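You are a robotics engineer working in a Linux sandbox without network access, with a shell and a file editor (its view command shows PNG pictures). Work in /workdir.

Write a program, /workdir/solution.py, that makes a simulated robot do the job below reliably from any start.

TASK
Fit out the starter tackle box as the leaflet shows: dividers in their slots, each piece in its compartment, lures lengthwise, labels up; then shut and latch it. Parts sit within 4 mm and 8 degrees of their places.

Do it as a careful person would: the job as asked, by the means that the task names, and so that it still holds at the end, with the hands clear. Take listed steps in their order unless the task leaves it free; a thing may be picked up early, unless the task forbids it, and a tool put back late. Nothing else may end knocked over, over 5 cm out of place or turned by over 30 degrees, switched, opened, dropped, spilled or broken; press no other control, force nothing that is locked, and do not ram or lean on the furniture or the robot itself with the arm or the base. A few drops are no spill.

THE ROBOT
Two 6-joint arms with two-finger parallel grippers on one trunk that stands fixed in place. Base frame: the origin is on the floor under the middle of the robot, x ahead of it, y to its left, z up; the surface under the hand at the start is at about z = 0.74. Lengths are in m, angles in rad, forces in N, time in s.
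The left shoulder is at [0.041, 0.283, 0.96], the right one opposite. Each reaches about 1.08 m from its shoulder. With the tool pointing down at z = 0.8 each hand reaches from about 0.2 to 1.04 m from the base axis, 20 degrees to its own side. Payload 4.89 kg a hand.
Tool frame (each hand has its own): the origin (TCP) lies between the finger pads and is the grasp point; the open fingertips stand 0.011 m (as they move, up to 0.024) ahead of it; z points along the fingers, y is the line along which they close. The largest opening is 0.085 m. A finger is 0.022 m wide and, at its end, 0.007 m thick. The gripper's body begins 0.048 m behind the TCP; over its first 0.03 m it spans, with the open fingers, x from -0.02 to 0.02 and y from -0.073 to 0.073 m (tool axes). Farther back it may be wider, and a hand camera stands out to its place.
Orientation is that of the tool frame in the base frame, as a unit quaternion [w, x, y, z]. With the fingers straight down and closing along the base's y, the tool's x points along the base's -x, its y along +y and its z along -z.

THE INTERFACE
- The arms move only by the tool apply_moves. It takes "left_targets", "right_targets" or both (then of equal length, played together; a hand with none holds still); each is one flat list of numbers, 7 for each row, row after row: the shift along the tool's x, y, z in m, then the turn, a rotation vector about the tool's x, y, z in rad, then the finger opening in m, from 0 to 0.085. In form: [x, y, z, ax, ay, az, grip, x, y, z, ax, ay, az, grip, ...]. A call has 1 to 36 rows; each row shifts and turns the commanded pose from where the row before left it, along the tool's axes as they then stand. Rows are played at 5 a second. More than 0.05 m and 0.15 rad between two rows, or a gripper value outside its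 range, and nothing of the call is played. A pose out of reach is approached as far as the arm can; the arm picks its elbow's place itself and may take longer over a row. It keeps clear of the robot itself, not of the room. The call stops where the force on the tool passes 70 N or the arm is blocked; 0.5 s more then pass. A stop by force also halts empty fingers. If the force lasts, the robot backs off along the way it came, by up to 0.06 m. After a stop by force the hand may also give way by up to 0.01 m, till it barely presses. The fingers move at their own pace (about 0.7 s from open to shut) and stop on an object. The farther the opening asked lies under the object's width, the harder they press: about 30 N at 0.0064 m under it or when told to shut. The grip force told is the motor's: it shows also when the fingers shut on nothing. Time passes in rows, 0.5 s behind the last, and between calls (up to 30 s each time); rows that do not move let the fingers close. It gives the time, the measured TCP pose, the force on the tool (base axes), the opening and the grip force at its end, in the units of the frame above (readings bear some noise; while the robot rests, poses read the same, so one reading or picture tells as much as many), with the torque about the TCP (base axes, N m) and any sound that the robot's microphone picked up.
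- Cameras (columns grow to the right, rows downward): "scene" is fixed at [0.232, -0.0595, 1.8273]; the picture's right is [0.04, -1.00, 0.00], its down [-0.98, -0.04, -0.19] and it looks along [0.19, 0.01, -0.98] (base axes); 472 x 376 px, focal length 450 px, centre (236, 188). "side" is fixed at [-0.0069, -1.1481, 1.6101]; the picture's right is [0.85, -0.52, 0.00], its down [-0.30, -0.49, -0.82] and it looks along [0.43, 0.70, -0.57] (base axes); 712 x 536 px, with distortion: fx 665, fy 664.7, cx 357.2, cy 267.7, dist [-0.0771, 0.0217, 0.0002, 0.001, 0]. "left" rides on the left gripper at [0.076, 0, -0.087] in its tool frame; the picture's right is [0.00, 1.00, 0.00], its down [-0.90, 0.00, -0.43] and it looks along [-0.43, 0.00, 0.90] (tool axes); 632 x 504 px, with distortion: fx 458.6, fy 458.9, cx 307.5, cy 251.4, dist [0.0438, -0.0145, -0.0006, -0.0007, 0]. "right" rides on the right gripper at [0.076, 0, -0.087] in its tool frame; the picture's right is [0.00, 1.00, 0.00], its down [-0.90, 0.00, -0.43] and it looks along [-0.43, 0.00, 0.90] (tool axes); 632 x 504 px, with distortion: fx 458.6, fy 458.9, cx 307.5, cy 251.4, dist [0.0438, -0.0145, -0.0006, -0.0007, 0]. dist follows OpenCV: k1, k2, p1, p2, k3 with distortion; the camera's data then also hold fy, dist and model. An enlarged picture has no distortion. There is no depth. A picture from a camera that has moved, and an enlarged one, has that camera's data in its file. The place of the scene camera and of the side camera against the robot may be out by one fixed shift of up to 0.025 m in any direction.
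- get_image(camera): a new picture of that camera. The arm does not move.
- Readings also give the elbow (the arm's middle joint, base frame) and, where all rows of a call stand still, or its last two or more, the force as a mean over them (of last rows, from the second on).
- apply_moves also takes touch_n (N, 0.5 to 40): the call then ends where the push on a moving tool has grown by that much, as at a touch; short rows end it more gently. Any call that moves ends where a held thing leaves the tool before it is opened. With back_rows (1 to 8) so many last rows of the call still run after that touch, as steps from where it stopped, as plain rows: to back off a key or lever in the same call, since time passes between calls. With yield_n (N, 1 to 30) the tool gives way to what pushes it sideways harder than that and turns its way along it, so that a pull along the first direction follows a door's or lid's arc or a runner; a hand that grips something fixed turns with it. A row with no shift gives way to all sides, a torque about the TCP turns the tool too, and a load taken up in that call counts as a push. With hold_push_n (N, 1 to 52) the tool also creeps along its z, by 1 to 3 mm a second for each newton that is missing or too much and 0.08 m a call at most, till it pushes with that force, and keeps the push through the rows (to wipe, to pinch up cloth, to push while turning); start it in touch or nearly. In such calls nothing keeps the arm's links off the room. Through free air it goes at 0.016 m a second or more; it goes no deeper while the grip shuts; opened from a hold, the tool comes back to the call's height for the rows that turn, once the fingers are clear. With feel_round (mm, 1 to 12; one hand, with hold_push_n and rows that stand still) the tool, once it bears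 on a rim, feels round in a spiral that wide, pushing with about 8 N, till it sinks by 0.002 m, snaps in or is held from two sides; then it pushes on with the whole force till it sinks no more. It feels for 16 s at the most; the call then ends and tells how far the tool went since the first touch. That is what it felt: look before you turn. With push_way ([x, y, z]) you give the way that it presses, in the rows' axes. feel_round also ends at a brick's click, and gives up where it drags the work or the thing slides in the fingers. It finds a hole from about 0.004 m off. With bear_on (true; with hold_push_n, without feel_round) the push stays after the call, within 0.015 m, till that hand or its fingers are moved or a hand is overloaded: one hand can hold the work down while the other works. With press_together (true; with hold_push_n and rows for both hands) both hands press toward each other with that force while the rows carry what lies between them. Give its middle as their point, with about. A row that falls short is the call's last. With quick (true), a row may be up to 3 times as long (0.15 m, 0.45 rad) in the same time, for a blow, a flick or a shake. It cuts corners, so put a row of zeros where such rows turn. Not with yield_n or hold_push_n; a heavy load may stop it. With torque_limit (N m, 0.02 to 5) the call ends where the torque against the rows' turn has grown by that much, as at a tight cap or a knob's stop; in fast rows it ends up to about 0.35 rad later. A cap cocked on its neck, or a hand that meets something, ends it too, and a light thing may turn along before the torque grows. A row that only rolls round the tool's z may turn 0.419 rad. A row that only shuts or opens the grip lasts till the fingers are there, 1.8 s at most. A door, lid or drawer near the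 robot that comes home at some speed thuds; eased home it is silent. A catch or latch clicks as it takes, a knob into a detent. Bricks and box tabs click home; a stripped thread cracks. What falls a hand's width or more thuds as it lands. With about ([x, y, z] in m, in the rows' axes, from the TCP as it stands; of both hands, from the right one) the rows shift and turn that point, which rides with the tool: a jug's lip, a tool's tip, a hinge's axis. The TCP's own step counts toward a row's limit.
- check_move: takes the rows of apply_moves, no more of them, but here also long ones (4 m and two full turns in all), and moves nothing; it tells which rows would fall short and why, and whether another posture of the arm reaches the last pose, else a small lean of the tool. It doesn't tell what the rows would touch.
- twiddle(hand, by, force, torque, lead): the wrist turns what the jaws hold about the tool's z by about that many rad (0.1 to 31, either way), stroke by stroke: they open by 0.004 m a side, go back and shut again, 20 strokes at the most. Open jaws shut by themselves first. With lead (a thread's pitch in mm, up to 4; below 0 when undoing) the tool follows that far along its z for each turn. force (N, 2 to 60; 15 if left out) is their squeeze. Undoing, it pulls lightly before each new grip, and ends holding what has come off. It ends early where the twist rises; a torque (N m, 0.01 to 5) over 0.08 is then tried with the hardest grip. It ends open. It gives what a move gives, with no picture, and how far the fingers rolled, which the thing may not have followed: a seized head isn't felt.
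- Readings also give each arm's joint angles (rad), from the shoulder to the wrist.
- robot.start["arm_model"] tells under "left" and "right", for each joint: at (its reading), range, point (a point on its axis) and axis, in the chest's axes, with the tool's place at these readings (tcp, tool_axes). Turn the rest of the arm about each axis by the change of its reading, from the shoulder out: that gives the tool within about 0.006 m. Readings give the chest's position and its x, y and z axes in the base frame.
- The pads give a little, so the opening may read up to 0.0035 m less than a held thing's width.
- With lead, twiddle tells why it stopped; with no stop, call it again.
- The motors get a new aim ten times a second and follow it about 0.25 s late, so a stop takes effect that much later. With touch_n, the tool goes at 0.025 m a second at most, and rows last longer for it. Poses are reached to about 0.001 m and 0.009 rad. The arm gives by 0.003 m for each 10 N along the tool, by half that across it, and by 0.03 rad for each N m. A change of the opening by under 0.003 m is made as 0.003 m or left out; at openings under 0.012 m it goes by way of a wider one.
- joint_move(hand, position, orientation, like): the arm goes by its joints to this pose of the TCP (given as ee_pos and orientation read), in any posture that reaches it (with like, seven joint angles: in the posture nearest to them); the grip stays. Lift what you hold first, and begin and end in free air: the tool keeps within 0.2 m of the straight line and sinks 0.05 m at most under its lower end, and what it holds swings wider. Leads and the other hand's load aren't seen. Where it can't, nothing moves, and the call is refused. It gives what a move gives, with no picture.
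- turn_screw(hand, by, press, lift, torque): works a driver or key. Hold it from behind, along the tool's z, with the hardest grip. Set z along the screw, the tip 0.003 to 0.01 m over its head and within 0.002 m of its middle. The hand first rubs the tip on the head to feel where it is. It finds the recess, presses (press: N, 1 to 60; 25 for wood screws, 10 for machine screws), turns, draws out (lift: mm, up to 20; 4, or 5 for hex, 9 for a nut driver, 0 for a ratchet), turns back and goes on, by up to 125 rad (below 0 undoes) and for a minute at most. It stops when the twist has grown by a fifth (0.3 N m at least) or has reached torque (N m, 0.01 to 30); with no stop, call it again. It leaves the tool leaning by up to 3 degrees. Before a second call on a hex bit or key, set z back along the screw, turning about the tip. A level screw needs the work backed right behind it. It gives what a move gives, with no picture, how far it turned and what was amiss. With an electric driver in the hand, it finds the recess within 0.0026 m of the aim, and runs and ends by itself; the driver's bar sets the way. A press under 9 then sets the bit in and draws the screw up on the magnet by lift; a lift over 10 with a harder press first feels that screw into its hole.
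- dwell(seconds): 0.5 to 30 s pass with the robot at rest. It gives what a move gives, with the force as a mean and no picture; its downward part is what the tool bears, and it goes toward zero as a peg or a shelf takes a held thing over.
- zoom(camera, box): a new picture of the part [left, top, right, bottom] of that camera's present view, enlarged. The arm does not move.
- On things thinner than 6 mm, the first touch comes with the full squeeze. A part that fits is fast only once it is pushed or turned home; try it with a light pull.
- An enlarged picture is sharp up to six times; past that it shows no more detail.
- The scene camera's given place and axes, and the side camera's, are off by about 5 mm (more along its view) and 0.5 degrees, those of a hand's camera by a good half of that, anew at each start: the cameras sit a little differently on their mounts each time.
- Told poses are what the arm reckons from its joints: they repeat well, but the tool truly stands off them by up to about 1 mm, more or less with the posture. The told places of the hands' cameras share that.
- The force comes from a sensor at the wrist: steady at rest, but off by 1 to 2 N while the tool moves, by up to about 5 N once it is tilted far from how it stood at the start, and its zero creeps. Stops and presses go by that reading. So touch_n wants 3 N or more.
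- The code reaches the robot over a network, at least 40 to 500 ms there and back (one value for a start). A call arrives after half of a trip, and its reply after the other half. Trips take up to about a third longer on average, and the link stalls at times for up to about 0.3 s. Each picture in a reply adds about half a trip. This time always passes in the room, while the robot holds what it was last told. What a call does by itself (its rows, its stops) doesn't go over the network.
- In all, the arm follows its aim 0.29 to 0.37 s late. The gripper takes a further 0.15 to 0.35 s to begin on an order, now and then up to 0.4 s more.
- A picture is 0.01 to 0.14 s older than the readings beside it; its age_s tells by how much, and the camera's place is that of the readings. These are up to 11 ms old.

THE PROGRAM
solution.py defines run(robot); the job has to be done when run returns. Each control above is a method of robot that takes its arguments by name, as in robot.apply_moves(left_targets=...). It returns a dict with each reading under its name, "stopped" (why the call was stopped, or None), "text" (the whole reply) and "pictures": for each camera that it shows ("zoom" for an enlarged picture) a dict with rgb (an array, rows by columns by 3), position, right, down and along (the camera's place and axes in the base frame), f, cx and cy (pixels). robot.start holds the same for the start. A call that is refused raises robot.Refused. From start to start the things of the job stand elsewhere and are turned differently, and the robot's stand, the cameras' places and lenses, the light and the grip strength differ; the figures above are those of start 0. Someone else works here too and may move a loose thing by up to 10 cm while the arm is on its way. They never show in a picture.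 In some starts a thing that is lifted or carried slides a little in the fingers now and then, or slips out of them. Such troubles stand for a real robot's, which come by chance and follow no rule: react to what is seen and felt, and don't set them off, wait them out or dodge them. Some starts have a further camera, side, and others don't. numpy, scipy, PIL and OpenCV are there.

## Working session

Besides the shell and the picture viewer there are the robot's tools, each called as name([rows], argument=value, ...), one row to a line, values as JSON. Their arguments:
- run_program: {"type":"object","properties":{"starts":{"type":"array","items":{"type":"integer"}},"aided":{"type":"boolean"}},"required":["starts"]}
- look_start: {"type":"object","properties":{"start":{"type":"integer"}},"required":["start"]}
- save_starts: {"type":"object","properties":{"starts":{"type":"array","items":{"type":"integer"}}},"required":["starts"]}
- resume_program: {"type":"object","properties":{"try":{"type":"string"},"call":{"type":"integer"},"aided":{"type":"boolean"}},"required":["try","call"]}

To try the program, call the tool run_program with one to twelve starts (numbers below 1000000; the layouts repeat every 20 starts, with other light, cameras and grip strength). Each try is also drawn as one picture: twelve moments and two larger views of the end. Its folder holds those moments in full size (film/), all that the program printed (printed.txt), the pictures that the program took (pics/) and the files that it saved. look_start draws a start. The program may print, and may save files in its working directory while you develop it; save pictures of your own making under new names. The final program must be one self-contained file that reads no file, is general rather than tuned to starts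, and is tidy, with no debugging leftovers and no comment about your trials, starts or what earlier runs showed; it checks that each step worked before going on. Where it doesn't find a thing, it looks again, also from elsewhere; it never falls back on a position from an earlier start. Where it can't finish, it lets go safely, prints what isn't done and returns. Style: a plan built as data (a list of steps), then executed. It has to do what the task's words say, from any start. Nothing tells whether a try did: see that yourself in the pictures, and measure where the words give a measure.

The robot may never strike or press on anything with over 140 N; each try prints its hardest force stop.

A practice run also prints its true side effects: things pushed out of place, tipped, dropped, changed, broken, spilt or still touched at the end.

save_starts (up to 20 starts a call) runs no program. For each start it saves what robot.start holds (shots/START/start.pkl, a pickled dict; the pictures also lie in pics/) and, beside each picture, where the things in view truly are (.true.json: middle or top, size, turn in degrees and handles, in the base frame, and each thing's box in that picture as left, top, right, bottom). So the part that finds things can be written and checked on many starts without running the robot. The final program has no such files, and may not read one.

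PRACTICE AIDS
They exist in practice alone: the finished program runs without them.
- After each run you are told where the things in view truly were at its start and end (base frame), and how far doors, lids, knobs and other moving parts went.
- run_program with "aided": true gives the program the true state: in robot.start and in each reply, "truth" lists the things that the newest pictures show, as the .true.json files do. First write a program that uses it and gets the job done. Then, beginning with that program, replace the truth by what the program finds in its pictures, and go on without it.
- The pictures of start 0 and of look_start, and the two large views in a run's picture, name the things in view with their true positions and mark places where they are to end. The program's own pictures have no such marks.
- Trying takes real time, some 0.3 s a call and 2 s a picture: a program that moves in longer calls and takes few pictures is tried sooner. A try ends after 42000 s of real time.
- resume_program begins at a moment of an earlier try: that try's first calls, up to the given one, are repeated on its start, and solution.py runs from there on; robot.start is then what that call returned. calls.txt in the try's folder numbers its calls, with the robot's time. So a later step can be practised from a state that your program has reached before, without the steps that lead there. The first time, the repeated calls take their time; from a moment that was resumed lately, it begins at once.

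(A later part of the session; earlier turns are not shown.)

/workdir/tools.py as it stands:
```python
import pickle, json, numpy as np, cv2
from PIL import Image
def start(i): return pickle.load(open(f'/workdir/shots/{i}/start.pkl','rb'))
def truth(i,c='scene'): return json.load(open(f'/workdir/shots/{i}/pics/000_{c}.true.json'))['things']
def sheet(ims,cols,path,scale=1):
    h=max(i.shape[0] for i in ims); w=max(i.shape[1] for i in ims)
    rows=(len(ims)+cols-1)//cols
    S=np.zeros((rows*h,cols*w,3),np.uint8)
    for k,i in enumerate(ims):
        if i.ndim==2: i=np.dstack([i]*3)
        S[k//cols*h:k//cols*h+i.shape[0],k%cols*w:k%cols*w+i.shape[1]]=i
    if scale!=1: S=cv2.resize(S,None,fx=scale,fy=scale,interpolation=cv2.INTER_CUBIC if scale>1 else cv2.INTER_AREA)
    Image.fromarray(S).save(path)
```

View /workdir/v/a.png

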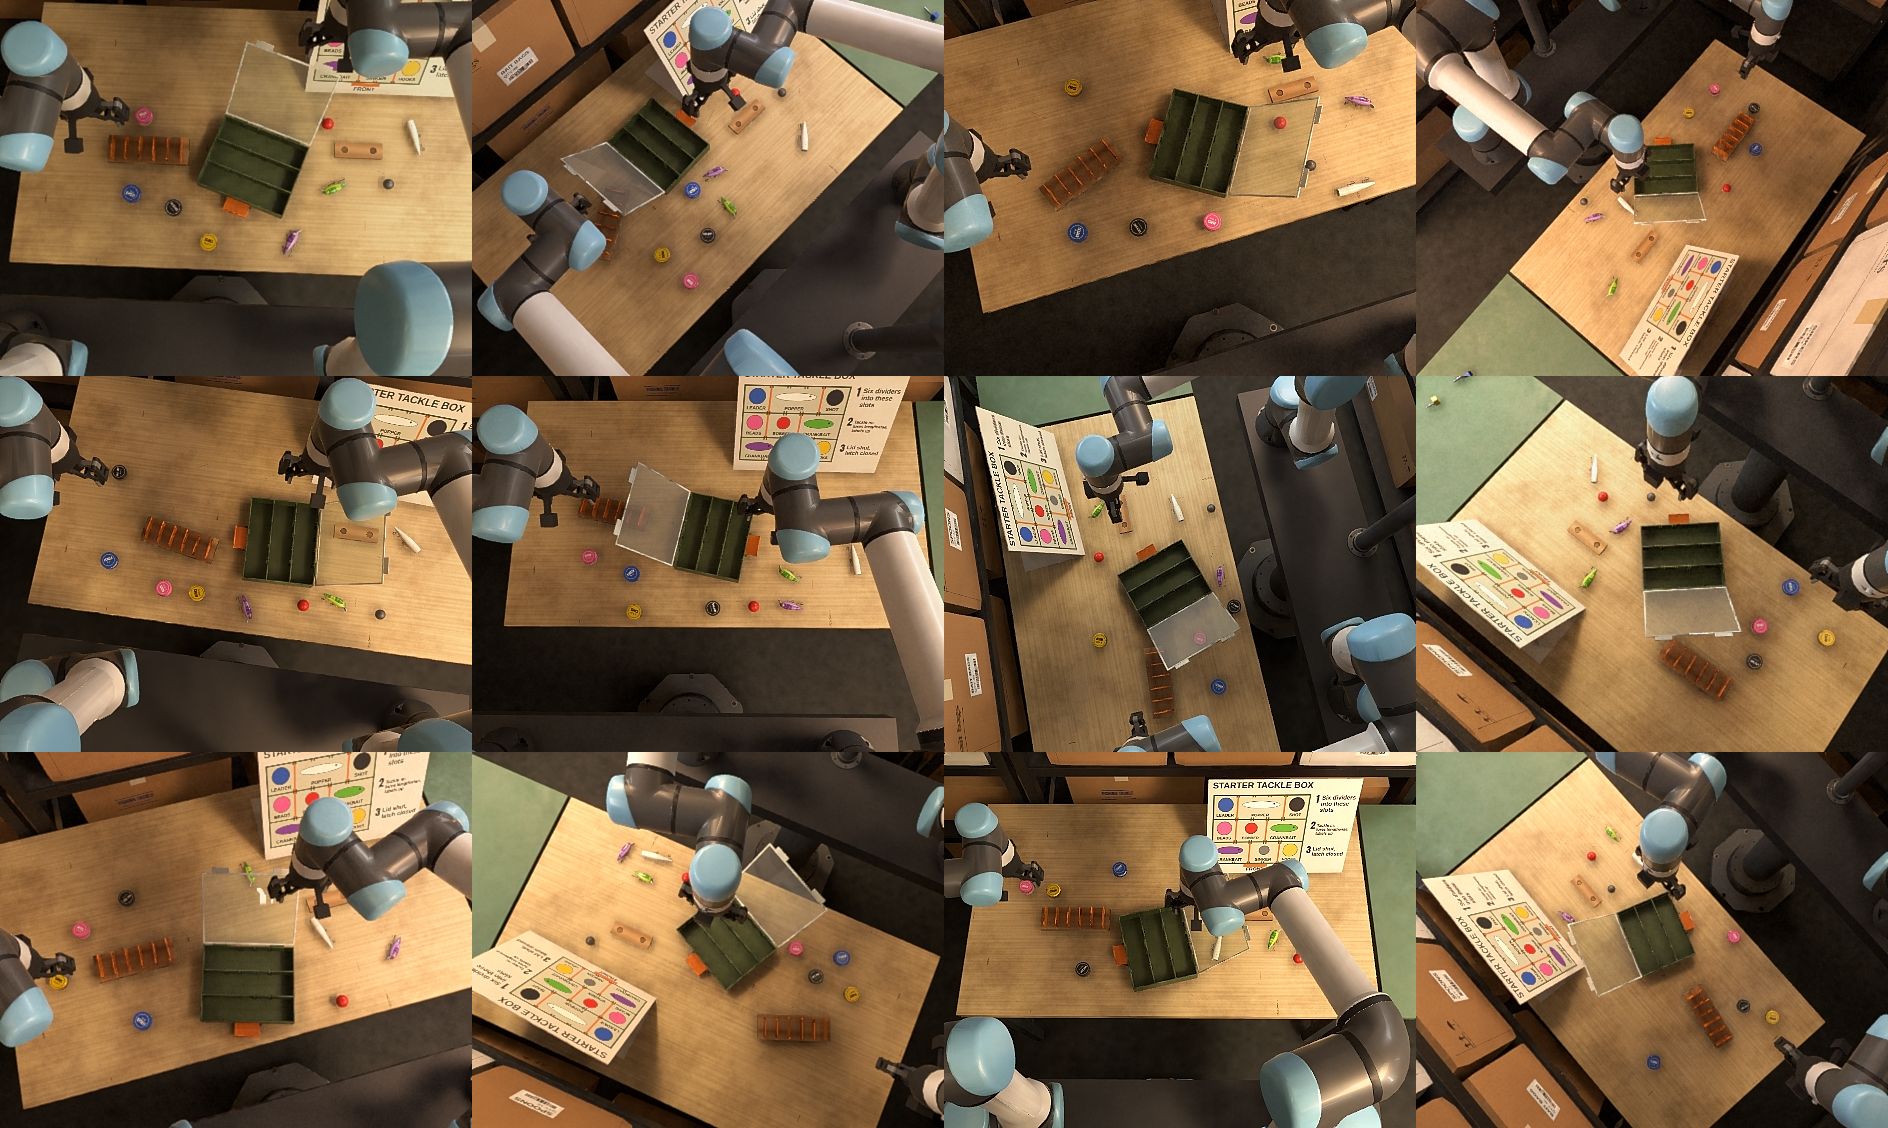

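View /workdir/v/b.png

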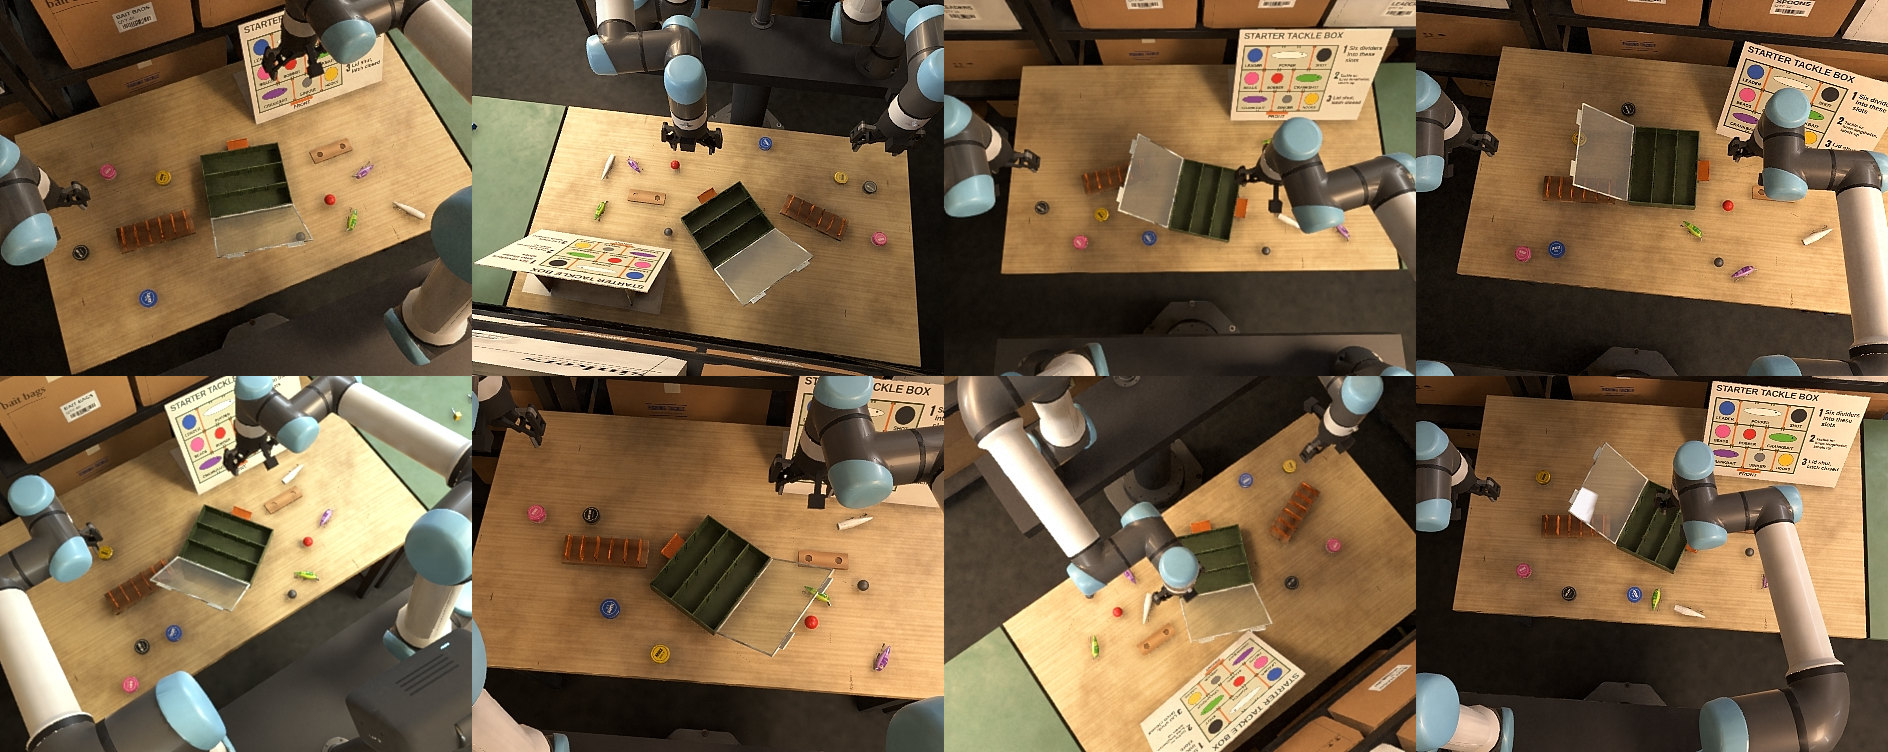

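```bash
cd /workdir; python3 -c "
from tools import *
S=[start(i) for i in range(20)]
sheet([s['pictures']['side']['rgb'] for s in S[:9]],3,'v/a.png')
for i,s in enumerate(S):
    T={}
    for c in ('scene','side','left','right'):
        for t in truth(i,c): T[(t['name'],tuple(t['centre']))]=t
    b=[t for t in T.values() if 'tackle' in t['name']][0]
    print(i,'box',b['centre'][:2],b['yaw'],len(T))
    a=np.radians(b['yaw']); R=np.array([[np.cos(a),np.sin(a)],[-np.sin(a),np.cos(a)]])
    out=[]
    D=[t for t in T.values() if t['name']=='divider']
    for t in T.values():
        if t is b or t['name']=='divider': continue
        p=R@(np.array(t['centre'][:2])-b['centre'][:2])
        out.append('%s(%.2f,%.2f|%d,%d)'%(t['name'][:5],*t['centre'][:2],p[0]*1000,p[1]*1000))
    print('    ',' '.join(out))
    print('    div',D[0]['yaw'],D[0]['centre'],D[-1]['centre'],[tuple((1000*R@(np.array(t['centre'][:2])-b['centre'][:2])).astype(int).tolist()) for t in D])
"
```

```text
0 box [0.495, -0.094] -110.0 16
     leade(0.42,0.20|-252,-174) poppe(0.59,-0.51|354,227) split(0.39,0.10|-141,-168) bead (0.61,0.19|-304,16) bobbe(0.61,-0.28|135,175) crank(0.45,-0.30|204,28) crank(0.31,-0.20|157,-136) canno(0.47,-0.43|326,87) hook (0.30,0.01|-29,-213)
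    div -90.0 [0.53, 0.255, 0.762] [0.53, 0.085, 0.762] [(-339, -86), (-307, -74), (-276, -63), (-244, -51), (-212, -39), (-180, -28)]
1 box [0.661, -0.011] 4.0 16
     leade(0.50,0.01|-159,34) poppe(0.39,-0.33|-291,-300) split(0.38,0.07|-277,104) bead (0.32,0.19|-323,228) bobbe(0.62,-0.28|-56,-270) crank(0.39,-0.02|-267,5) crank(0.49,-0.07|-172,-46) canno(0.53,-0.39|-158,-366) hook (0.43,0.20|-218,226)
    div -58.0 [0.554, 0.315, 0.762] [0.644, 0.171, 0.762] [(-83, 332), (-68, 302), (-52, 272), (-36, 242), (-20, 212), (-4, 182)]
2 box [0.63, -0.043] 149.0 16
     leade(0.51,0.29|278,-220) poppe(0.42,-0.37|9,384) split(0.48,0.15|231,-86) bead (0.44,-0.01|178,74) bobbe(0.62,-0.25|-98,177) crank(0.79,-0.30|-271,137) crank(0.62,-0.46|-205,357) canno(0.50,-0.28|-12,269) hook (0.86,0.21|-63,-336)
    div -67.0 [0.607, 0.323, 0.762] [0.673, 0.166, 0.762] [(208, -301), (181, -282), (153, -261), (126, -241), (99, -221), (70, -201)]
3 box [0.584, -0.101] -139.0 16
     leade(0.80,0.18|-341,-71) poppe(0.57,-0.28|134,127) split(0.69,0.31|-356,-240) bead (0.53,0.28|-211,-324) bobbe(0.80,-0.02|-218,76) crank(0.70,-0.54|196,404) crank(0.50,-0.39|255,162) canno(0.43,-0.37|291,102) hook (0.51,0.14|-104,-232)
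    div -89.0 [0.697, 0.253, 0.762] [0.701, 0.083, 0.762] [(-317, -193), (-295, -166), (-274, -140), (-252, -114), (-230, -88), (-209, -62)]
4 box [0.493, -0.057] -179.0 16
     leade(0.38,0.39|104,-451) poppe(0.55,-0.39|-50,337) split(0.63,0.41|-146,-466) bead (0.33,0.23|162,-293) bobbe(0.33,-0.14|162,75) crank(0.35,-0.22|141,159) crank(0.30,0.01|188,-74) canno(0.34,-0.34|161,279) hook (0.33,0.15|163,-205)
    div -101.0 [0.48, 0.3, 0.762] [0.447, 0.133, 0.762] [(6, -357), (14, -323), (20, -290), (28, -257), (35, -223), (42, -190)]
5 box [0.642, -0.098] -12.0 16
     leade(0.54,0.14|-152,206) poppe(0.58,-0.49|24,-397) split(0.44,-0.09|-198,-38) bead (0.58,0.26|-131,334) bobbe(0.45,-0.21|-169,-146) crank(0.54,-0.31|-58,-226) crank(0.45,-0.31|-143,-245) canno(0.81,-0.30|205,-165) hook (0.43,0.12|-254,171)
    div -103.0 [0.737, 0.278, 0.762] [0.7, 0.113, 0.762] [(14, 387), (14, 353), (14, 320), (13, 286), (13, 252), (12, 218)]
6 box [0.516, -0.012] 17.0 16
     leade(0.42,0.32|9,342) poppe(0.43,-0.24|-148,-197) split(0.33,0.10|-149,161) bead (0.45,0.17|-12,192) bobbe(0.70,-0.14|135,-173) crank(0.68,-0.29|70,-313) crank(0.34,-0.00|-164,59) canno(0.32,-0.22|-243,-138) hook (0.74,0.11|250,53)
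    div -94.0 [0.594, 0.352, 0.762] [0.584, 0.182, 0.762] [(181, 325), (169, 293), (157, 261), (145, 229), (133, 197), (121, 165)]
7 box [0.582, -0.009] -49.0 16
     leade(0.46,0.28|-299,100) poppe(0.52,-0.38|242,-291) split(0.69,0.32|-174,296) bead (0.61,0.27|-197,204) bobbe(0.58,-0.30|217,-195) crank(0.79,-0.18|265,44) crank(0.61,-0.20|168,-103) canno(0.49,-0.19|76,-188) hook (0.52,0.44|-375,245)
    div -86.0 [0.796, 0.288, 0.762] [0.809, 0.118, 0.762] [(-83, 356), (-56, 336), (-28, 316), (-1, 295), (26, 275), (53, 254)]
8 box [0.436, 0.058] -106.0 16
     leade(0.42,0.33|-254,-92) poppe(0.52,-0.16|191,139) split(0.74,0.30|-318,222) bead (0.68,0.43|-425,130) bobbe(0.34,-0.15|230,-35) crank(0.73,-0.02|-2,301) crank(0.43,-0.33|369,101) canno(0.60,-0.34|336,269) hook (0.56,0.51|-468,0)
    div -90.0 [0.571, 0.398, 0.762] [0.571, 0.228, 0.762] [(-364, 36), (-331, 45), (-298, 54), (-265, 64), (-233, 73), (-200, 82)]
9 box [0.553, -0.103] 63.0 16
     leade(0.46,0.22|250,227) poppe(0.41,-0.39|-322,2) split(0.54,0.17|242,133) bead (0.49,0.09|144,139) bobbe(0.43,-0.28|-214,27) crank(0.48,-0.40|-297,-70) crank(0.43,-0.48|-393,-63) canno(0.71,-0.46|-244,-305) hook (0.55,0.29|345,180)
    div -68.0 [0.67, 0.251, 0.762] [0.734, 0.094, 0.762] [(368, 56), (346, 30), (324, 4), (302, -20), (279, -46), (257, -71)]
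10 box [0.54, 0.023] -167.0 16
     leade(0.80,0.14|-275,-61) poppe(0.55,-0.15|29,170) split(0.47,0.24|17,-222) bead (0.73,0.42|-276,-348) bobbe(0.51,-0.39|123,390) crank(0.57,-0.32|47,339) crank(0.73,-0.33|-106,388) canno(0.69,-0.13|-111,179) hook (0.72,0.34|-248,-271)
    div -90.0 [0.63, 0.355, 0.762] [0.63, 0.185, 0.762] [(-162, -303), (-154, -270), (-147, -236), (-139, -203), (-131, -170), (-124, -137)]
11 box [0.67, -0.047] -108.0 16
     leade(0.95,0.26|-381,170) poppe(0.54,-0.25|236,-56) split(0.61,0.32|-329,-170) bead (0.48,0.13|-109,-232) bobbe(0.66,-0.39|324,94) crank(0.56,-0.40|374,0) crank(0.86,-0.28|166,251) canno(0.68,-0.26|196,76) hook (0.56,0.41|-399,-241)
    div -99.0 [0.732, 0.353, 0.762] [0.704, 0.185, 0.762] [(-399, -64), (-365, -59), (-332, -54), (-298, -49), (-265, -44), (-231, -39)]
12 box [0.549, -0.091] 79.0 16
     leade(0.34,0.26|303,267) poppe(0.31,-0.47|-422,161) split(0.52,0.39|464,118) bead (0.72,0.26|374,-97) bobbe(0.41,-0.29|-219,94) crank(0.34,-0.32|-264,161) crank(0.46,-0.42|-337,27) canno(0.35,-0.17|-116,182) hook (0.64,0.12|225,-52)
    div -95.0 [0.515, 0.27, 0.762] [0.499, 0.101, 0.762] [(347, 102), (314, 98), (280, 95), (246, 92), (212, 89), (178, 85)]
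13 box [0.711, -0.04] -49.0 16
     leade(0.41,0.06|-271,-165) poppe(0.57,-0.46|219,-383) split(0.53,0.41|-457,152) bead (0.70,0.43|-362,295) bobbe(0.53,-0.23|28,-264) crank(0.71,-0.45|309,-263) crank(0.54,-0.37|140,-346) canno(0.76,-0.22|165,-81) hook (0.51,0.31|-400,75)
    div -109.0 [0.677, 0.311, 0.762] [0.621, 0.15, 0.762] [(-287, 204), (-270, 173), (-253, 144), (-236, 115), (-219, 86), (-202, 56)]
14 box [0.554, -0.03] -13.0 16
     leade(0.44,0.14|-150,143) poppe(0.48,-0.30|-7,-274) split(0.54,0.48|-130,490) bead (0.43,0.35|-208,342) bobbe(0.56,-0.31|63,-272) crank(0.75,-0.25|240,-173) crank(0.46,-0.44|-1,-425) canno(0.40,-0.21|-111,-208) hook (0.51,0.29|-112,304)
    div -75.0 [0.611, 0.336, 0.762] [0.655, 0.172, 0.762] [(-26, 369), (-10, 340), (5, 310), (21, 280), (36, 249), (52, 219)]
15 box [0.741, -0.045] 2.0 16
     leade(0.48,0.23|-251,279) poppe(0.59,-0.48|-162,-432) split(0.91,0.08|174,115) bead (0.46,0.31|-270,367) bobbe(0.65,-0.23|-98,-183) crank(0.57,-0.14|-172,-89) crank(0.47,-0.29|-279,-233) canno(0.49,-0.22|-256,-163) hook (0.80,0.21|71,250)
    div -87.0 [0.65, 0.272, 0.762] [0.658, 0.102, 0.762] [(-79, 319), (-79, 285), (-79, 251), (-78, 217), (-77, 183), (-77, 149)]
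16 box [0.557, -0.078] 35.0 16
     leade(0.41,0.18|31,299) poppe(0.66,-0.39|-91,-315) split(0.42,0.28|94,367) bead (0.35,0.35|74,471) bobbe(0.44,-0.29|-216,-103) crank(0.35,-0.22|-249,-3) crank(0.48,-0.39|-239,-206) canno(0.33,-0.15|-230,67) hook (0.73,0.23|321,157)
    div -88.0 [0.581, 0.28, 0.762] [0.586, 0.11, 0.762] [(225, 279), (206, 251), (187, 222), (168, 194), (150, 165), (131, 137)]
17 box [0.539, 0.009] 147.0 16
     leade(0.44,0.23|207,-134) poppe(0.71,-0.34|-332,199) split(0.67,0.32|55,-329) bead (0.66,0.45|134,-437) bobbe(0.44,-0.23|-45,253) crank(0.51,-0.24|-112,229) crank(0.37,-0.39|-73,425) canno(0.54,-0.35|-196,302) hook (0.34,0.11|219,24)
    div -89.0 [0.578, 0.352, 0.762] [0.58, 0.182, 0.762] [(154, -308), (135, -280), (116, -252), (97, -223), (79, -195), (59, -167)]
18 box [0.554, -0.144] -114.0 16
     leade(0.41,0.11|-173,-234) poppe(0.56,-0.38|211,102) split(0.75,0.02|-233,114) bead (0.74,0.20|-387,29) bobbe(0.52,-0.46|301,92) crank(0.56,-0.57|389,181) crank(0.44,-0.36|246,-15) canno(0.42,-0.50|374,23) hook (0.46,0.25|-320,-251)
    div -70.0 [0.554, 0.25, 0.762] [0.61, 0.089, 0.762] [(-359, -160), (-335, -137), (-310, -114), (-286, -90), (-260, -66), (-235, -43)]
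19 box [0.677, -0.099] -21.0 16
     leade(0.47,-0.04|-216,-15) poppe(0.43,-0.20|-193,-181) split(0.46,0.15|-295,157) bead (0.52,0.29|-290,307) bobbe(0.68,-0.48|137,-358) crank(0.46,-0.10|-200,-77) crank(0.54,-0.42|-9,-345) canno(0.62,-0.37|41,-270) hook (0.81,0.27|-6,393)
    div -86.0 [0.658, 0.24, 0.762] [0.671, 0.071, 0.762] [(-139, 309), (-125, 278), (-110, 247), (-96, 217), (-81, 187), (-66, 156)]
```

View /workdir/v/a.png

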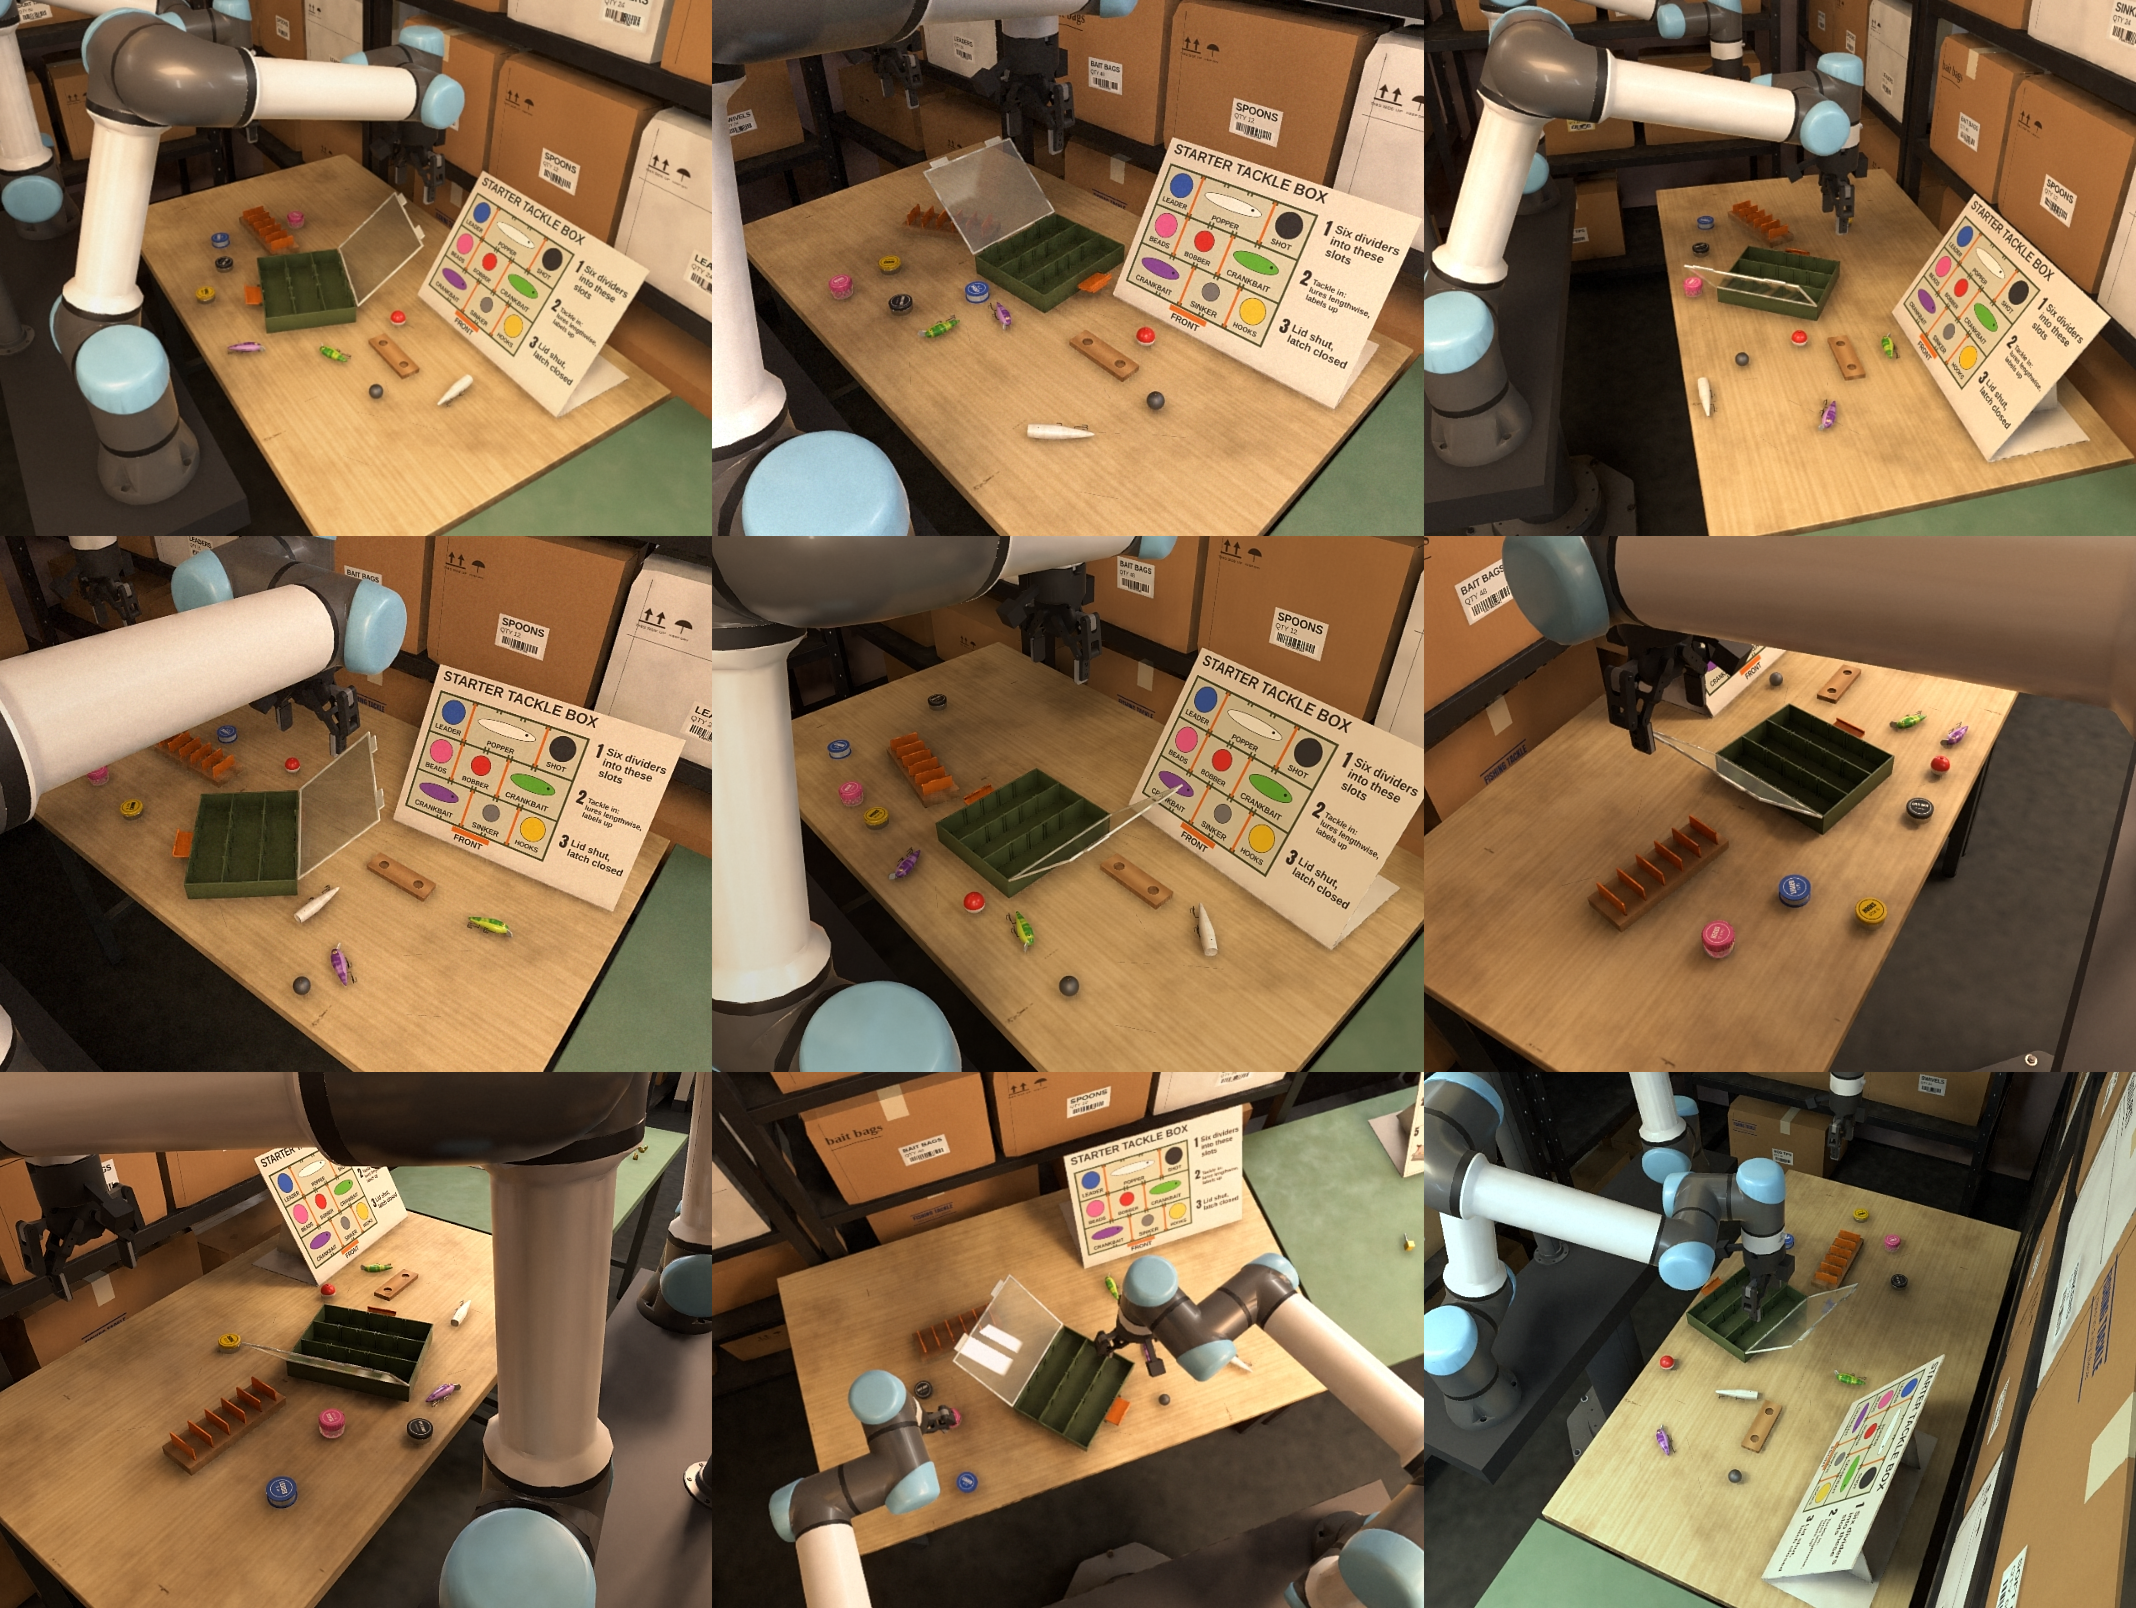

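look_start(start=5)

```text
time: 0.0
left_ee_pos: [0.6436, 0.2148, 1.0556]
left_orientation: [0.0, 0.0, 1.0, 0.0]
left_wrist_force: [0.0, 0.0, 0.0]
left_moment: [0.0, 0.0, 0.0]
left_finger_gap: 0.0853
left_finger_force: 0.1
left_joint angles: [0.12, 0.283, 0.0, 1.47, 1.751, 1.571, 0.119]
left_elbow: [0.1769, 0.3991, 1.368]
right_ee_pos: [0.6212, -0.218, 1.0178]
right_orientation: [-0.001, 0.001, 1.0, 0.0]
right_wrist_force: [0.0, 0.0, 0.0]
right_moment: [0.0, 0.0, 0.0]
right_finger_gap: 0.0853
right_finger_force: 0.1
right_joint angles: [0.119, 0.251, 0.0, 1.609, 1.859, 1.571, 0.12]
right_elbow: [0.1641, -0.4009, 1.3721]
chest position: [0.0001, -0.0001, 0.9599]
chest axes: [[1.0, 0.0, 0.0], [0.0, 1.0, 0.0], [0.0, 0.0, 1.0]]
pictures: runs/002_start5/pics/000_scene.png, runs/002_start5/pics/000_right.png, runs/002_start5/pics/000_left.png, runs/002_start5/pics/000_side.png
```

View /workdir/runs/002_start5/pics/000_right.png

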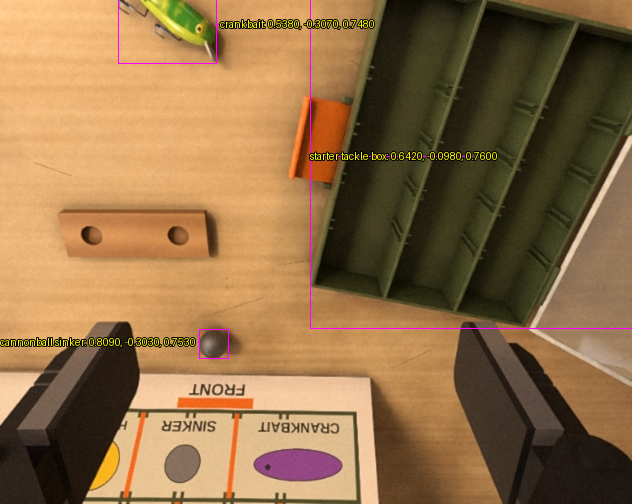

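```bash
cd /workdir; mkdir -p dev; cat > dev/xlib.py <<'E'
import numpy as np, time, pickle
from scipy.spatial.transform import Rotation as Rot
def quat2R(q): return Rot.from_quat([q[1],q[2],q[3],q[0]]).as_matrix()
def R2quat(R):
    q=Rot.from_matrix(R).as_quat(); return [q[3],q[0],q[1],q[2]]
def Rz(a): return Rot.from_rotvec([0,0,a]).as_matrix()
def Ry(a): return Rot.from_rotvec([0,a,0]).as_matrix()
def Rx(a): return Rot.from_rotvec([a,0,0]).as_matrix()
DOWN=np.diag([-1.,1,-1])
def down(yaw): return Rz(yaw)@DOWN
rad=np.radians
class X:
    def __init__(s,robot):
        s.r=robot; s.last=robot.start; s.log=[]
        s.grip={h:min(.085,robot.start[h+'_finger_gap']) for h in('left','right')}
        s.cmd={h:s.pose(h) for h in ('left','right')}
    def pose(s,h): return np.array(s.last[h+'_ee_pos']),quat2R(s.last[h+'_orientation'])
    def go(s,h,p,R=None,grip=None,v=.04,w=.14,hold=0,show=True,**kw):
        p0,R0=s.cmd[h]
        p=np.array(p,float); R=R0 if R is None else R
        if grip is not None: s.grip[h]=grip
        rv=Rot.from_matrix(R0.T@R).as_rotvec()
        n=max(1,int(np.ceil(max(np.linalg.norm(p-p0)/v,np.linalg.norm(rv)/w))))
        rows=[]; Rk=R0
        for k in range(n):
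            rows.append([*(Rk.T@(p-p0)/n),*(rv/n),s.grip[h]]); Rk=Rk@Rot.from_rotvec(rv/n).as_matrix()
        rows+=[[0]*6+[s.grip[h]]]*hold
        for k in range(0,len(rows),36):
            t=time.time()
            s.last=s.r.apply_moves(**{h+'_targets':[float(x) for r in rows[k:k+36] for x in r]},**kw)
            if s.last['stopped']: break
        s.cmd[h]=s.pose(h) if s.last['stopped'] else (p,R)
        pm,Rm=s.pose(h)
        if show: print(h,'t',s.last['time'],'p',pm,'err',np.round((pm-p)*1000,1),np.round(Rot.from_matrix(Rm@R.T).as_rotvec()*1000,1),'F',s.last[h+'_wrist_force'],'M',s.last[h+'_moment'],'gap',s.last[h+'_finger_gap'],s.last[h+'_finger_force'],s.last['stopped'],list(s.last['pictures']),'%.1f'%(time.time()-t))
        return s.last
    def keep(s,name,r):
        s.log.append((name,r)); pickle.dump(s.log,open('log.pkl','wb'))
    def look(s,h,target,dist,yaw,pitch=0.):
        """camera looks at target; pitch 0 = camera straight down"""
        R=down(yaw)@Ry(np.arctan2(.43,.9)-pitch)
        al=R@np.array([-.43,0,.9]); al/=np.linalg.norm(al)
        return np.array(target)-al*dist-R@np.array([.076,0,-.087]),R
E
cat > dev/e1.py <<'E'
def run(robot):
    x=X(robot)
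    T={t['name']:t for t in robot.start['truth']}
    print(robot.start['truth'][0]); print(list(robot.start))
    b=T['starter tackle box']; c=np.array(b['centre']); a=rad(b['yaw'])
    x.go('left',[.5,.45,1.05])
    p,R=x.look('right',[.82,-.42,.85],.42,0,rad(45))
    r=x.go('right',p,R); print(r['text']); x.keep('leaf',r)
    x.keep('leafz',robot.zoom(camera='right',box=[116,92,516,412]))
    p,R=x.look('right',c,.33,a+np.pi/2)
    x.go('right',p+[0,0,.1],R)
    r=x.go('right',p,R,hold=2); x.keep('box',r)
    for bx in ([100,60,320,240],[300,60,520,240],[100,240,320,420],[300,240,520,420]):
        t=time.time(); r=robot.zoom(camera='right',box=bx); x.keep('z',r); print(time.time()-t, r['text'])
    t=time.time(); r=robot.get_image(camera='right'); print(time.time()-t,r['text'],list(r))
    t=time.time(); r=robot.dwell(seconds=.5); print(time.time()-t,r['text'],list(r))
    print(robot.check_move(right_targets=[0,0,-.1,0,0,0,.08,-2,0,0,0,0,0,.08]))
    p,R=x.look('right',c,.33,a+np.pi/2,rad(35))
    r=x.go('right',p,R,hold=2); x.keep('box2',r)
    x.keep('z',robot.zoom(camera='right',box=[116,92,516,412]))
    x.keep('z',robot.zoom(camera='right',box=[236,172,396,300]))
    x.keep('z',robot.zoom(camera='right',box=[236,92,396,220]))
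E
cat dev/xlib.py dev/e1.py > solution.py
```

```text
(no output)
```

run_program(starts=[0], aided=true)

```text
start 0: the program crashed; ended at 11 s after 12 calls; force stops 0; side effects: none; picture: runs/003_start0/film.png
truly, at the start (base frame, m): starter tackle box middle [0.495, -0.094, 0.76], turned -110.0 degrees; divider middle [0.53, 0.255, 0.762], turned -90.0 degrees; divider middle [0.53, 0.221, 0.762], turned -90.0 degrees; divider middle [0.53, 0.187, 0.762], turned -90.0 degrees; divider middle [0.53, 0.153, 0.762], turned -90.0 degrees; divider middle [0.53, 0.119, 0.762], turned -90.0 degrees; divider middle [0.53, 0.085, 0.762], turned -90.0 degrees; leader spool middle [0.417, 0.203, 0.749], turned 67.0 degrees; popper middle [0.588, -0.505, 0.749], turned 14.0 degrees; split shot tin middle [0.385, 0.097, 0.75], turned -139.0 degrees; bead jar middle [0.615, 0.186, 0.754], turned -73.0 degrees; bobber middle [0.614, -0.281, 0.756], turned -121.0 degrees; crankbait middle [0.452, -0.296, 0.748], turned 112.0 degrees; crankbait middle [0.313, -0.195, 0.748], turned -27.0 degrees; cannonball sinker middle [0.465, -0.431, 0.753], turned -106.0 degrees; hook tin middle [0.305, 0.007, 0.75], turned -106.0 degrees
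truly, at the end (base frame, m): starter tackle box middle [0.495, -0.094, 0.76], turned -110.0 degrees; divider middle [0.53, 0.255, 0.762], turned -90.0 degrees; divider middle [0.53, 0.221, 0.762], turned -90.0 degrees; divider middle [0.53, 0.187, 0.762], turned -90.0 degrees; divider middle [0.53, 0.153, 0.762], turned -90.0 degrees; divider middle [0.53, 0.119, 0.762], turned -90.0 degrees; divider middle [0.53, 0.085, 0.762], turned -90.0 degrees; leader spool middle [0.417, 0.203, 0.749], turned 67.0 degrees; popper middle [0.588, -0.505, 0.749], turned 14.0 degrees; split shot tin middle [0.385, 0.097, 0.75], turned -139.0 degrees; bead jar middle [0.615, 0.186, 0.754], turned -73.0 degrees; bobber middle [0.614, -0.281, 0.756], turned -121.0 degrees; crankbait middle [0.452, -0.296, 0.748], turned 112.0 degrees; crankbait middle [0.313, -0.195, 0.748], turned -27.0 degrees; cannonball sinker middle [0.465, -0.431, 0.753], turned -106.0 degrees; hook tin middle [0.305, 0.007, 0.75], turned -106.0 degrees
6.2 -0.5  4.2] F [-1.0, -0.7, -0.5] M [0.09, -0.13, -0.07] gap 0.0852 0.1 None [] 1.7
right t 8.6 p [ 0.5245 -0.1048  0.979 ] err [ 0.3 -0.2  0.3] [-2.   0.8  3.4] F [-0.9, -0.5, 0.1] M [0.06, -0.14, -0.06] gap 0.0852 0.0 None [] 1.1
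0.7068610191345215 2.82 times; it has an f, cx and cy of its own
0.5636734962463379 2.82 times; it has an f, cx and cy of its own
0.5430395603179932 2.82 times; it has an f, cx and cy of its own
0.5476279258728027 2.82 times; it has an f, cx and cy of its own
0.620617151260376 taken ['stopped', 'text', 'taken', 'truth', 'pictures']
0.6975245475769043 time: 10.8
left_ee_pos: [0.5002, 0.4494, 1.0501]
left_orientation: [-0.001, 0.0, 1.0, 0.0]
left_wrist_force: [-0.1, 0.1, -0.2]
left_mean force: [0.06, 0.43, -0.09]
left_moment: [0.0, -0.01, -0.01]
left_finger_gap: 0.0852
left_finger_force: 0.0
left_joint angles: [-0.375, -0.145, 0.0, 1.943, 1.798, 1.571, -0.375]
left_elbow: [0.0051, 0.391, 1.381]
right_ee_pos: [0.5245, -0.1048, 0.9791]
right_orientation: [-0.218, 0.168, 0.961, 0.037]
right_wrist_force: [-0.9, -0.3, 0.4]
right_mean force: [-0.61, -0.46, 0.32]
right_moment: [0.03, -0.15, -0.05]
right_finger_gap: 0.0852
right_finger_force: 0.0
right_joint angles: [0.248, 0.36, 0.0, 1.532, 1.513, 1.33, 0.548]
right_elbow: [0.2032, -0.377, 1.358]
chest position: [-0.0001, -0.0001, 0.9601]
chest axes: [[1.0, 0.0, 0.0], [0.0, 1.0, 0.0], [0.0, 0.0, 1.0]] ['stopped', 'text', 'time', 'left_ee_pos', 'left_orientation', 'left_wrist_force', 'left_mean force', 'left_moment', 'left_finger_gap', 'left_finger_force', 'left_joint angles', 'left_elbow', 'right_ee_pos', 'right_orientation', 'right_wrist_force', 'right_mean force', 'right_moment', 'right_finger_gap', 'right_finger_force', 'right_joint angles', 'right_elbow', 'chest position', 'chest axes', 'truth', 'pictures']
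Traceback (most recent call last):
  File "solution.py", line 59, in run
    print(robot.check_move(right_targets=[0,0,-.1,0,0,0,.08,-2,0,0,0,0,0,.08]))
          ~~~~~~~~~~~~~~~~^^^^^^^^^^^^^^^^^^^^^^^^^^^^^^^^^^^^^^^^^^^^^^^^^^^^
Refused: -2 is not a number from -1.5 to 1.5
```

```bash
cd /workdir; ls -R runs/003_start0 | head -50; head -c 3000 runs/003_start0/printed.txt; cat runs/003_start0/calls.txt | cut -c1-200
```

```text
runs/003_start0:
calls.txt
film
film.png
log.pkl
pics
printed.txt
solution.py

runs/003_start0/film:
00_0s.png
01_0s.png
02_0s.png
03_7s.png
04_7s.png
05_7s.png
06_7s.png
07_7s.png
08_7s.png
09_11s.png
10_11s.png
11_11s.png

runs/003_start0/pics:
000_left.json
000_left.png
000_right.json
000_right.png
000_scene.json
000_scene.png
000_side.json
000_side.png
003_zoom.json
003_zoom.png
007_zoom.json
007_zoom.png
008_zoom.json
008_zoom.png
009_zoom.json
009_zoom.png
010_zoom.json
010_zoom.png
011_right.json
011_right.png
{'name': 'starter tackle box', 'centre': [0.495, -0.094, 0.76], 'size': [0.225, 0.186, 0.04], 'yaw': -110.0, 'tilt': 0, 'foot_top_z': [0.74, 0.78]}
['stopped', 'text', 'time', 'left_ee_pos', 'left_orientation', 'left_wrist_force', 'left_moment', 'left_finger_gap', 'left_finger_force', 'left_joint angles', 'left_elbow', 'right_ee_pos', 'right_orientation', 'right_wrist_force', 'right_moment', 'right_finger_gap', 'right_finger_force', 'right_joint angles', 'right_elbow', 'chest position', 'chest axes', 'truth', 'pictures', 'arm_model']
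left t 2.0 p [0.4998 0.4498 1.05  ] err [-0.2 -0.2  0. ] [-4.  0.  0.] F [-0.1, 0.0, -0.2] M [0.02, -0.02, 0.0] gap 0.0852 0.0 None [] 1.3
right t 4.0 p [ 0.6234 -0.4203  1.0901] err [-0.3 -0.3 -0.2] [-0.7  2.2  3.9] F [0.6, -0.3, -0.1] M [0.04, 0.08, 0.01] gap 0.0852 0.0 None [] 1.2
time: 4.0
left_ee_pos: [0.5001, 0.4495, 1.0501]
left_orientation: [-0.001, 0.0, 1.0, 0.0]
left_wrist_force: [0.1, 0.3, -0.1]
left_moment: [-0.03, 0.01, 0.0]
left_finger_gap: 0.0852
left_finger_force: 0.1
left_joint angles: [-0.377, -0.145, 0.0, 1.943, 1.798, 1.571, -0.375]
left_elbow: [0.0051, 0.391, 1.381]
right_ee_pos: [0.6234, -0.4203, 1.0901]
right_orientation: [0.168, -0.002, 0.986, 0.0]
right_wrist_force: [0.6, -0.3, -0.1]
right_moment: [0.04, 0.08, 0.01]
right_finger_gap: 0.0852
right_finger_force: 0.0
right_joint angles: [-0.281, -0.023, 0.0, 1.848, 2.149, 1.478, -0.271]
right_elbow: [0.0519, -0.4109, 1.385]
right joints allow a turn about the tool's z of: [3.316, -2.793]
chest position: [-0.0001, -0.0002, 0.9601]
chest axes: [[1.0, -0.0001, 0.0], [0.0001, 1.0, 0.0001], [0.0, -0.0001, 1.0]]
right t 6.8 p [ 0.5242 -0.1046  1.0795] err [0.  0.  0.8] [-6.2 -0.5  4.2] F [-1.0, -0.7, -0.5] M [0.09, -0.13, -0.07] gap 0.0852 0.1 None [] 1.7
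right t 8.6 p [ 0.5245 -0.1048  0.979 ] err [ 0.3 -0.2  0.3] [-2.   0.8  3.4] F [-0.9, -0.5, 0.1] M [0.06, -0.14, -0.06] gap 0.0852 0.0 None [] 1.1
0.7068610191345215 2.82 times; it has an f, cx and cy of its own
0.5636734962463379 2.82 times; it has an f, cx and cy of its own
0.5430395603179932 2.82 times; it has an f, cx and cy of its own
0.5476279258728027 2.82 times; it has an f, cx and cy of its own
0.620617151260376 taken ['stopped', 'text', 'taken', 'truth', 'pictures']
0.6975245475769043 time: 10.8
left_ee_pos: [0.5002, 0.4494, 1.0501]
left_orientation: [-0.001, 0.0, 1.0, 0.0]
left_wrist_force: [-0.1, 0.1, -0.2]
left_mean force: [0.06, 0.43, -0.09]
left_moment: [0.0, -0.01, -0.01]
left_finger_gap: 0.0852
left_finger_force: 0.0
left_joint angles: [-0.375, -0.145, 0.0, 1.943, 1.798, 1.571, -0.375]
left_elbow: [0.0051, 0.391, 1.381]
right_ee_pos: [0.5245, -0.1048, 0.9791]
right_orientation: [-0.218, 0.168, 0.961, 0.037]
right_wrist_force: [-0.9, -0.3, 0.4]
right_mean force: [-0.61, -0.46, 0.32]
right_moment: [0.03, -0.15, -0.05]
right_finger_gap: 0.0852
right_finger_force: 0.0
right_joint angles: [0.248, 0.36, 0.0, 1.532, 1.513, 1.33, 0.548]
right_elbow: [0.2032, -0.377, 1.358]
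chest position: [1 2.0 s apply_moves
2 4.0 s apply_moves
3 4.1 s zoom
4 6.8 s apply_moves
5 8.6 s apply_moves
6 8.8 s zoom
7 9.0 s zoom
8 9.2 s zoom
9 9.5 s zoom
10 9.6 s get_image
11 10.8 s dwell
```

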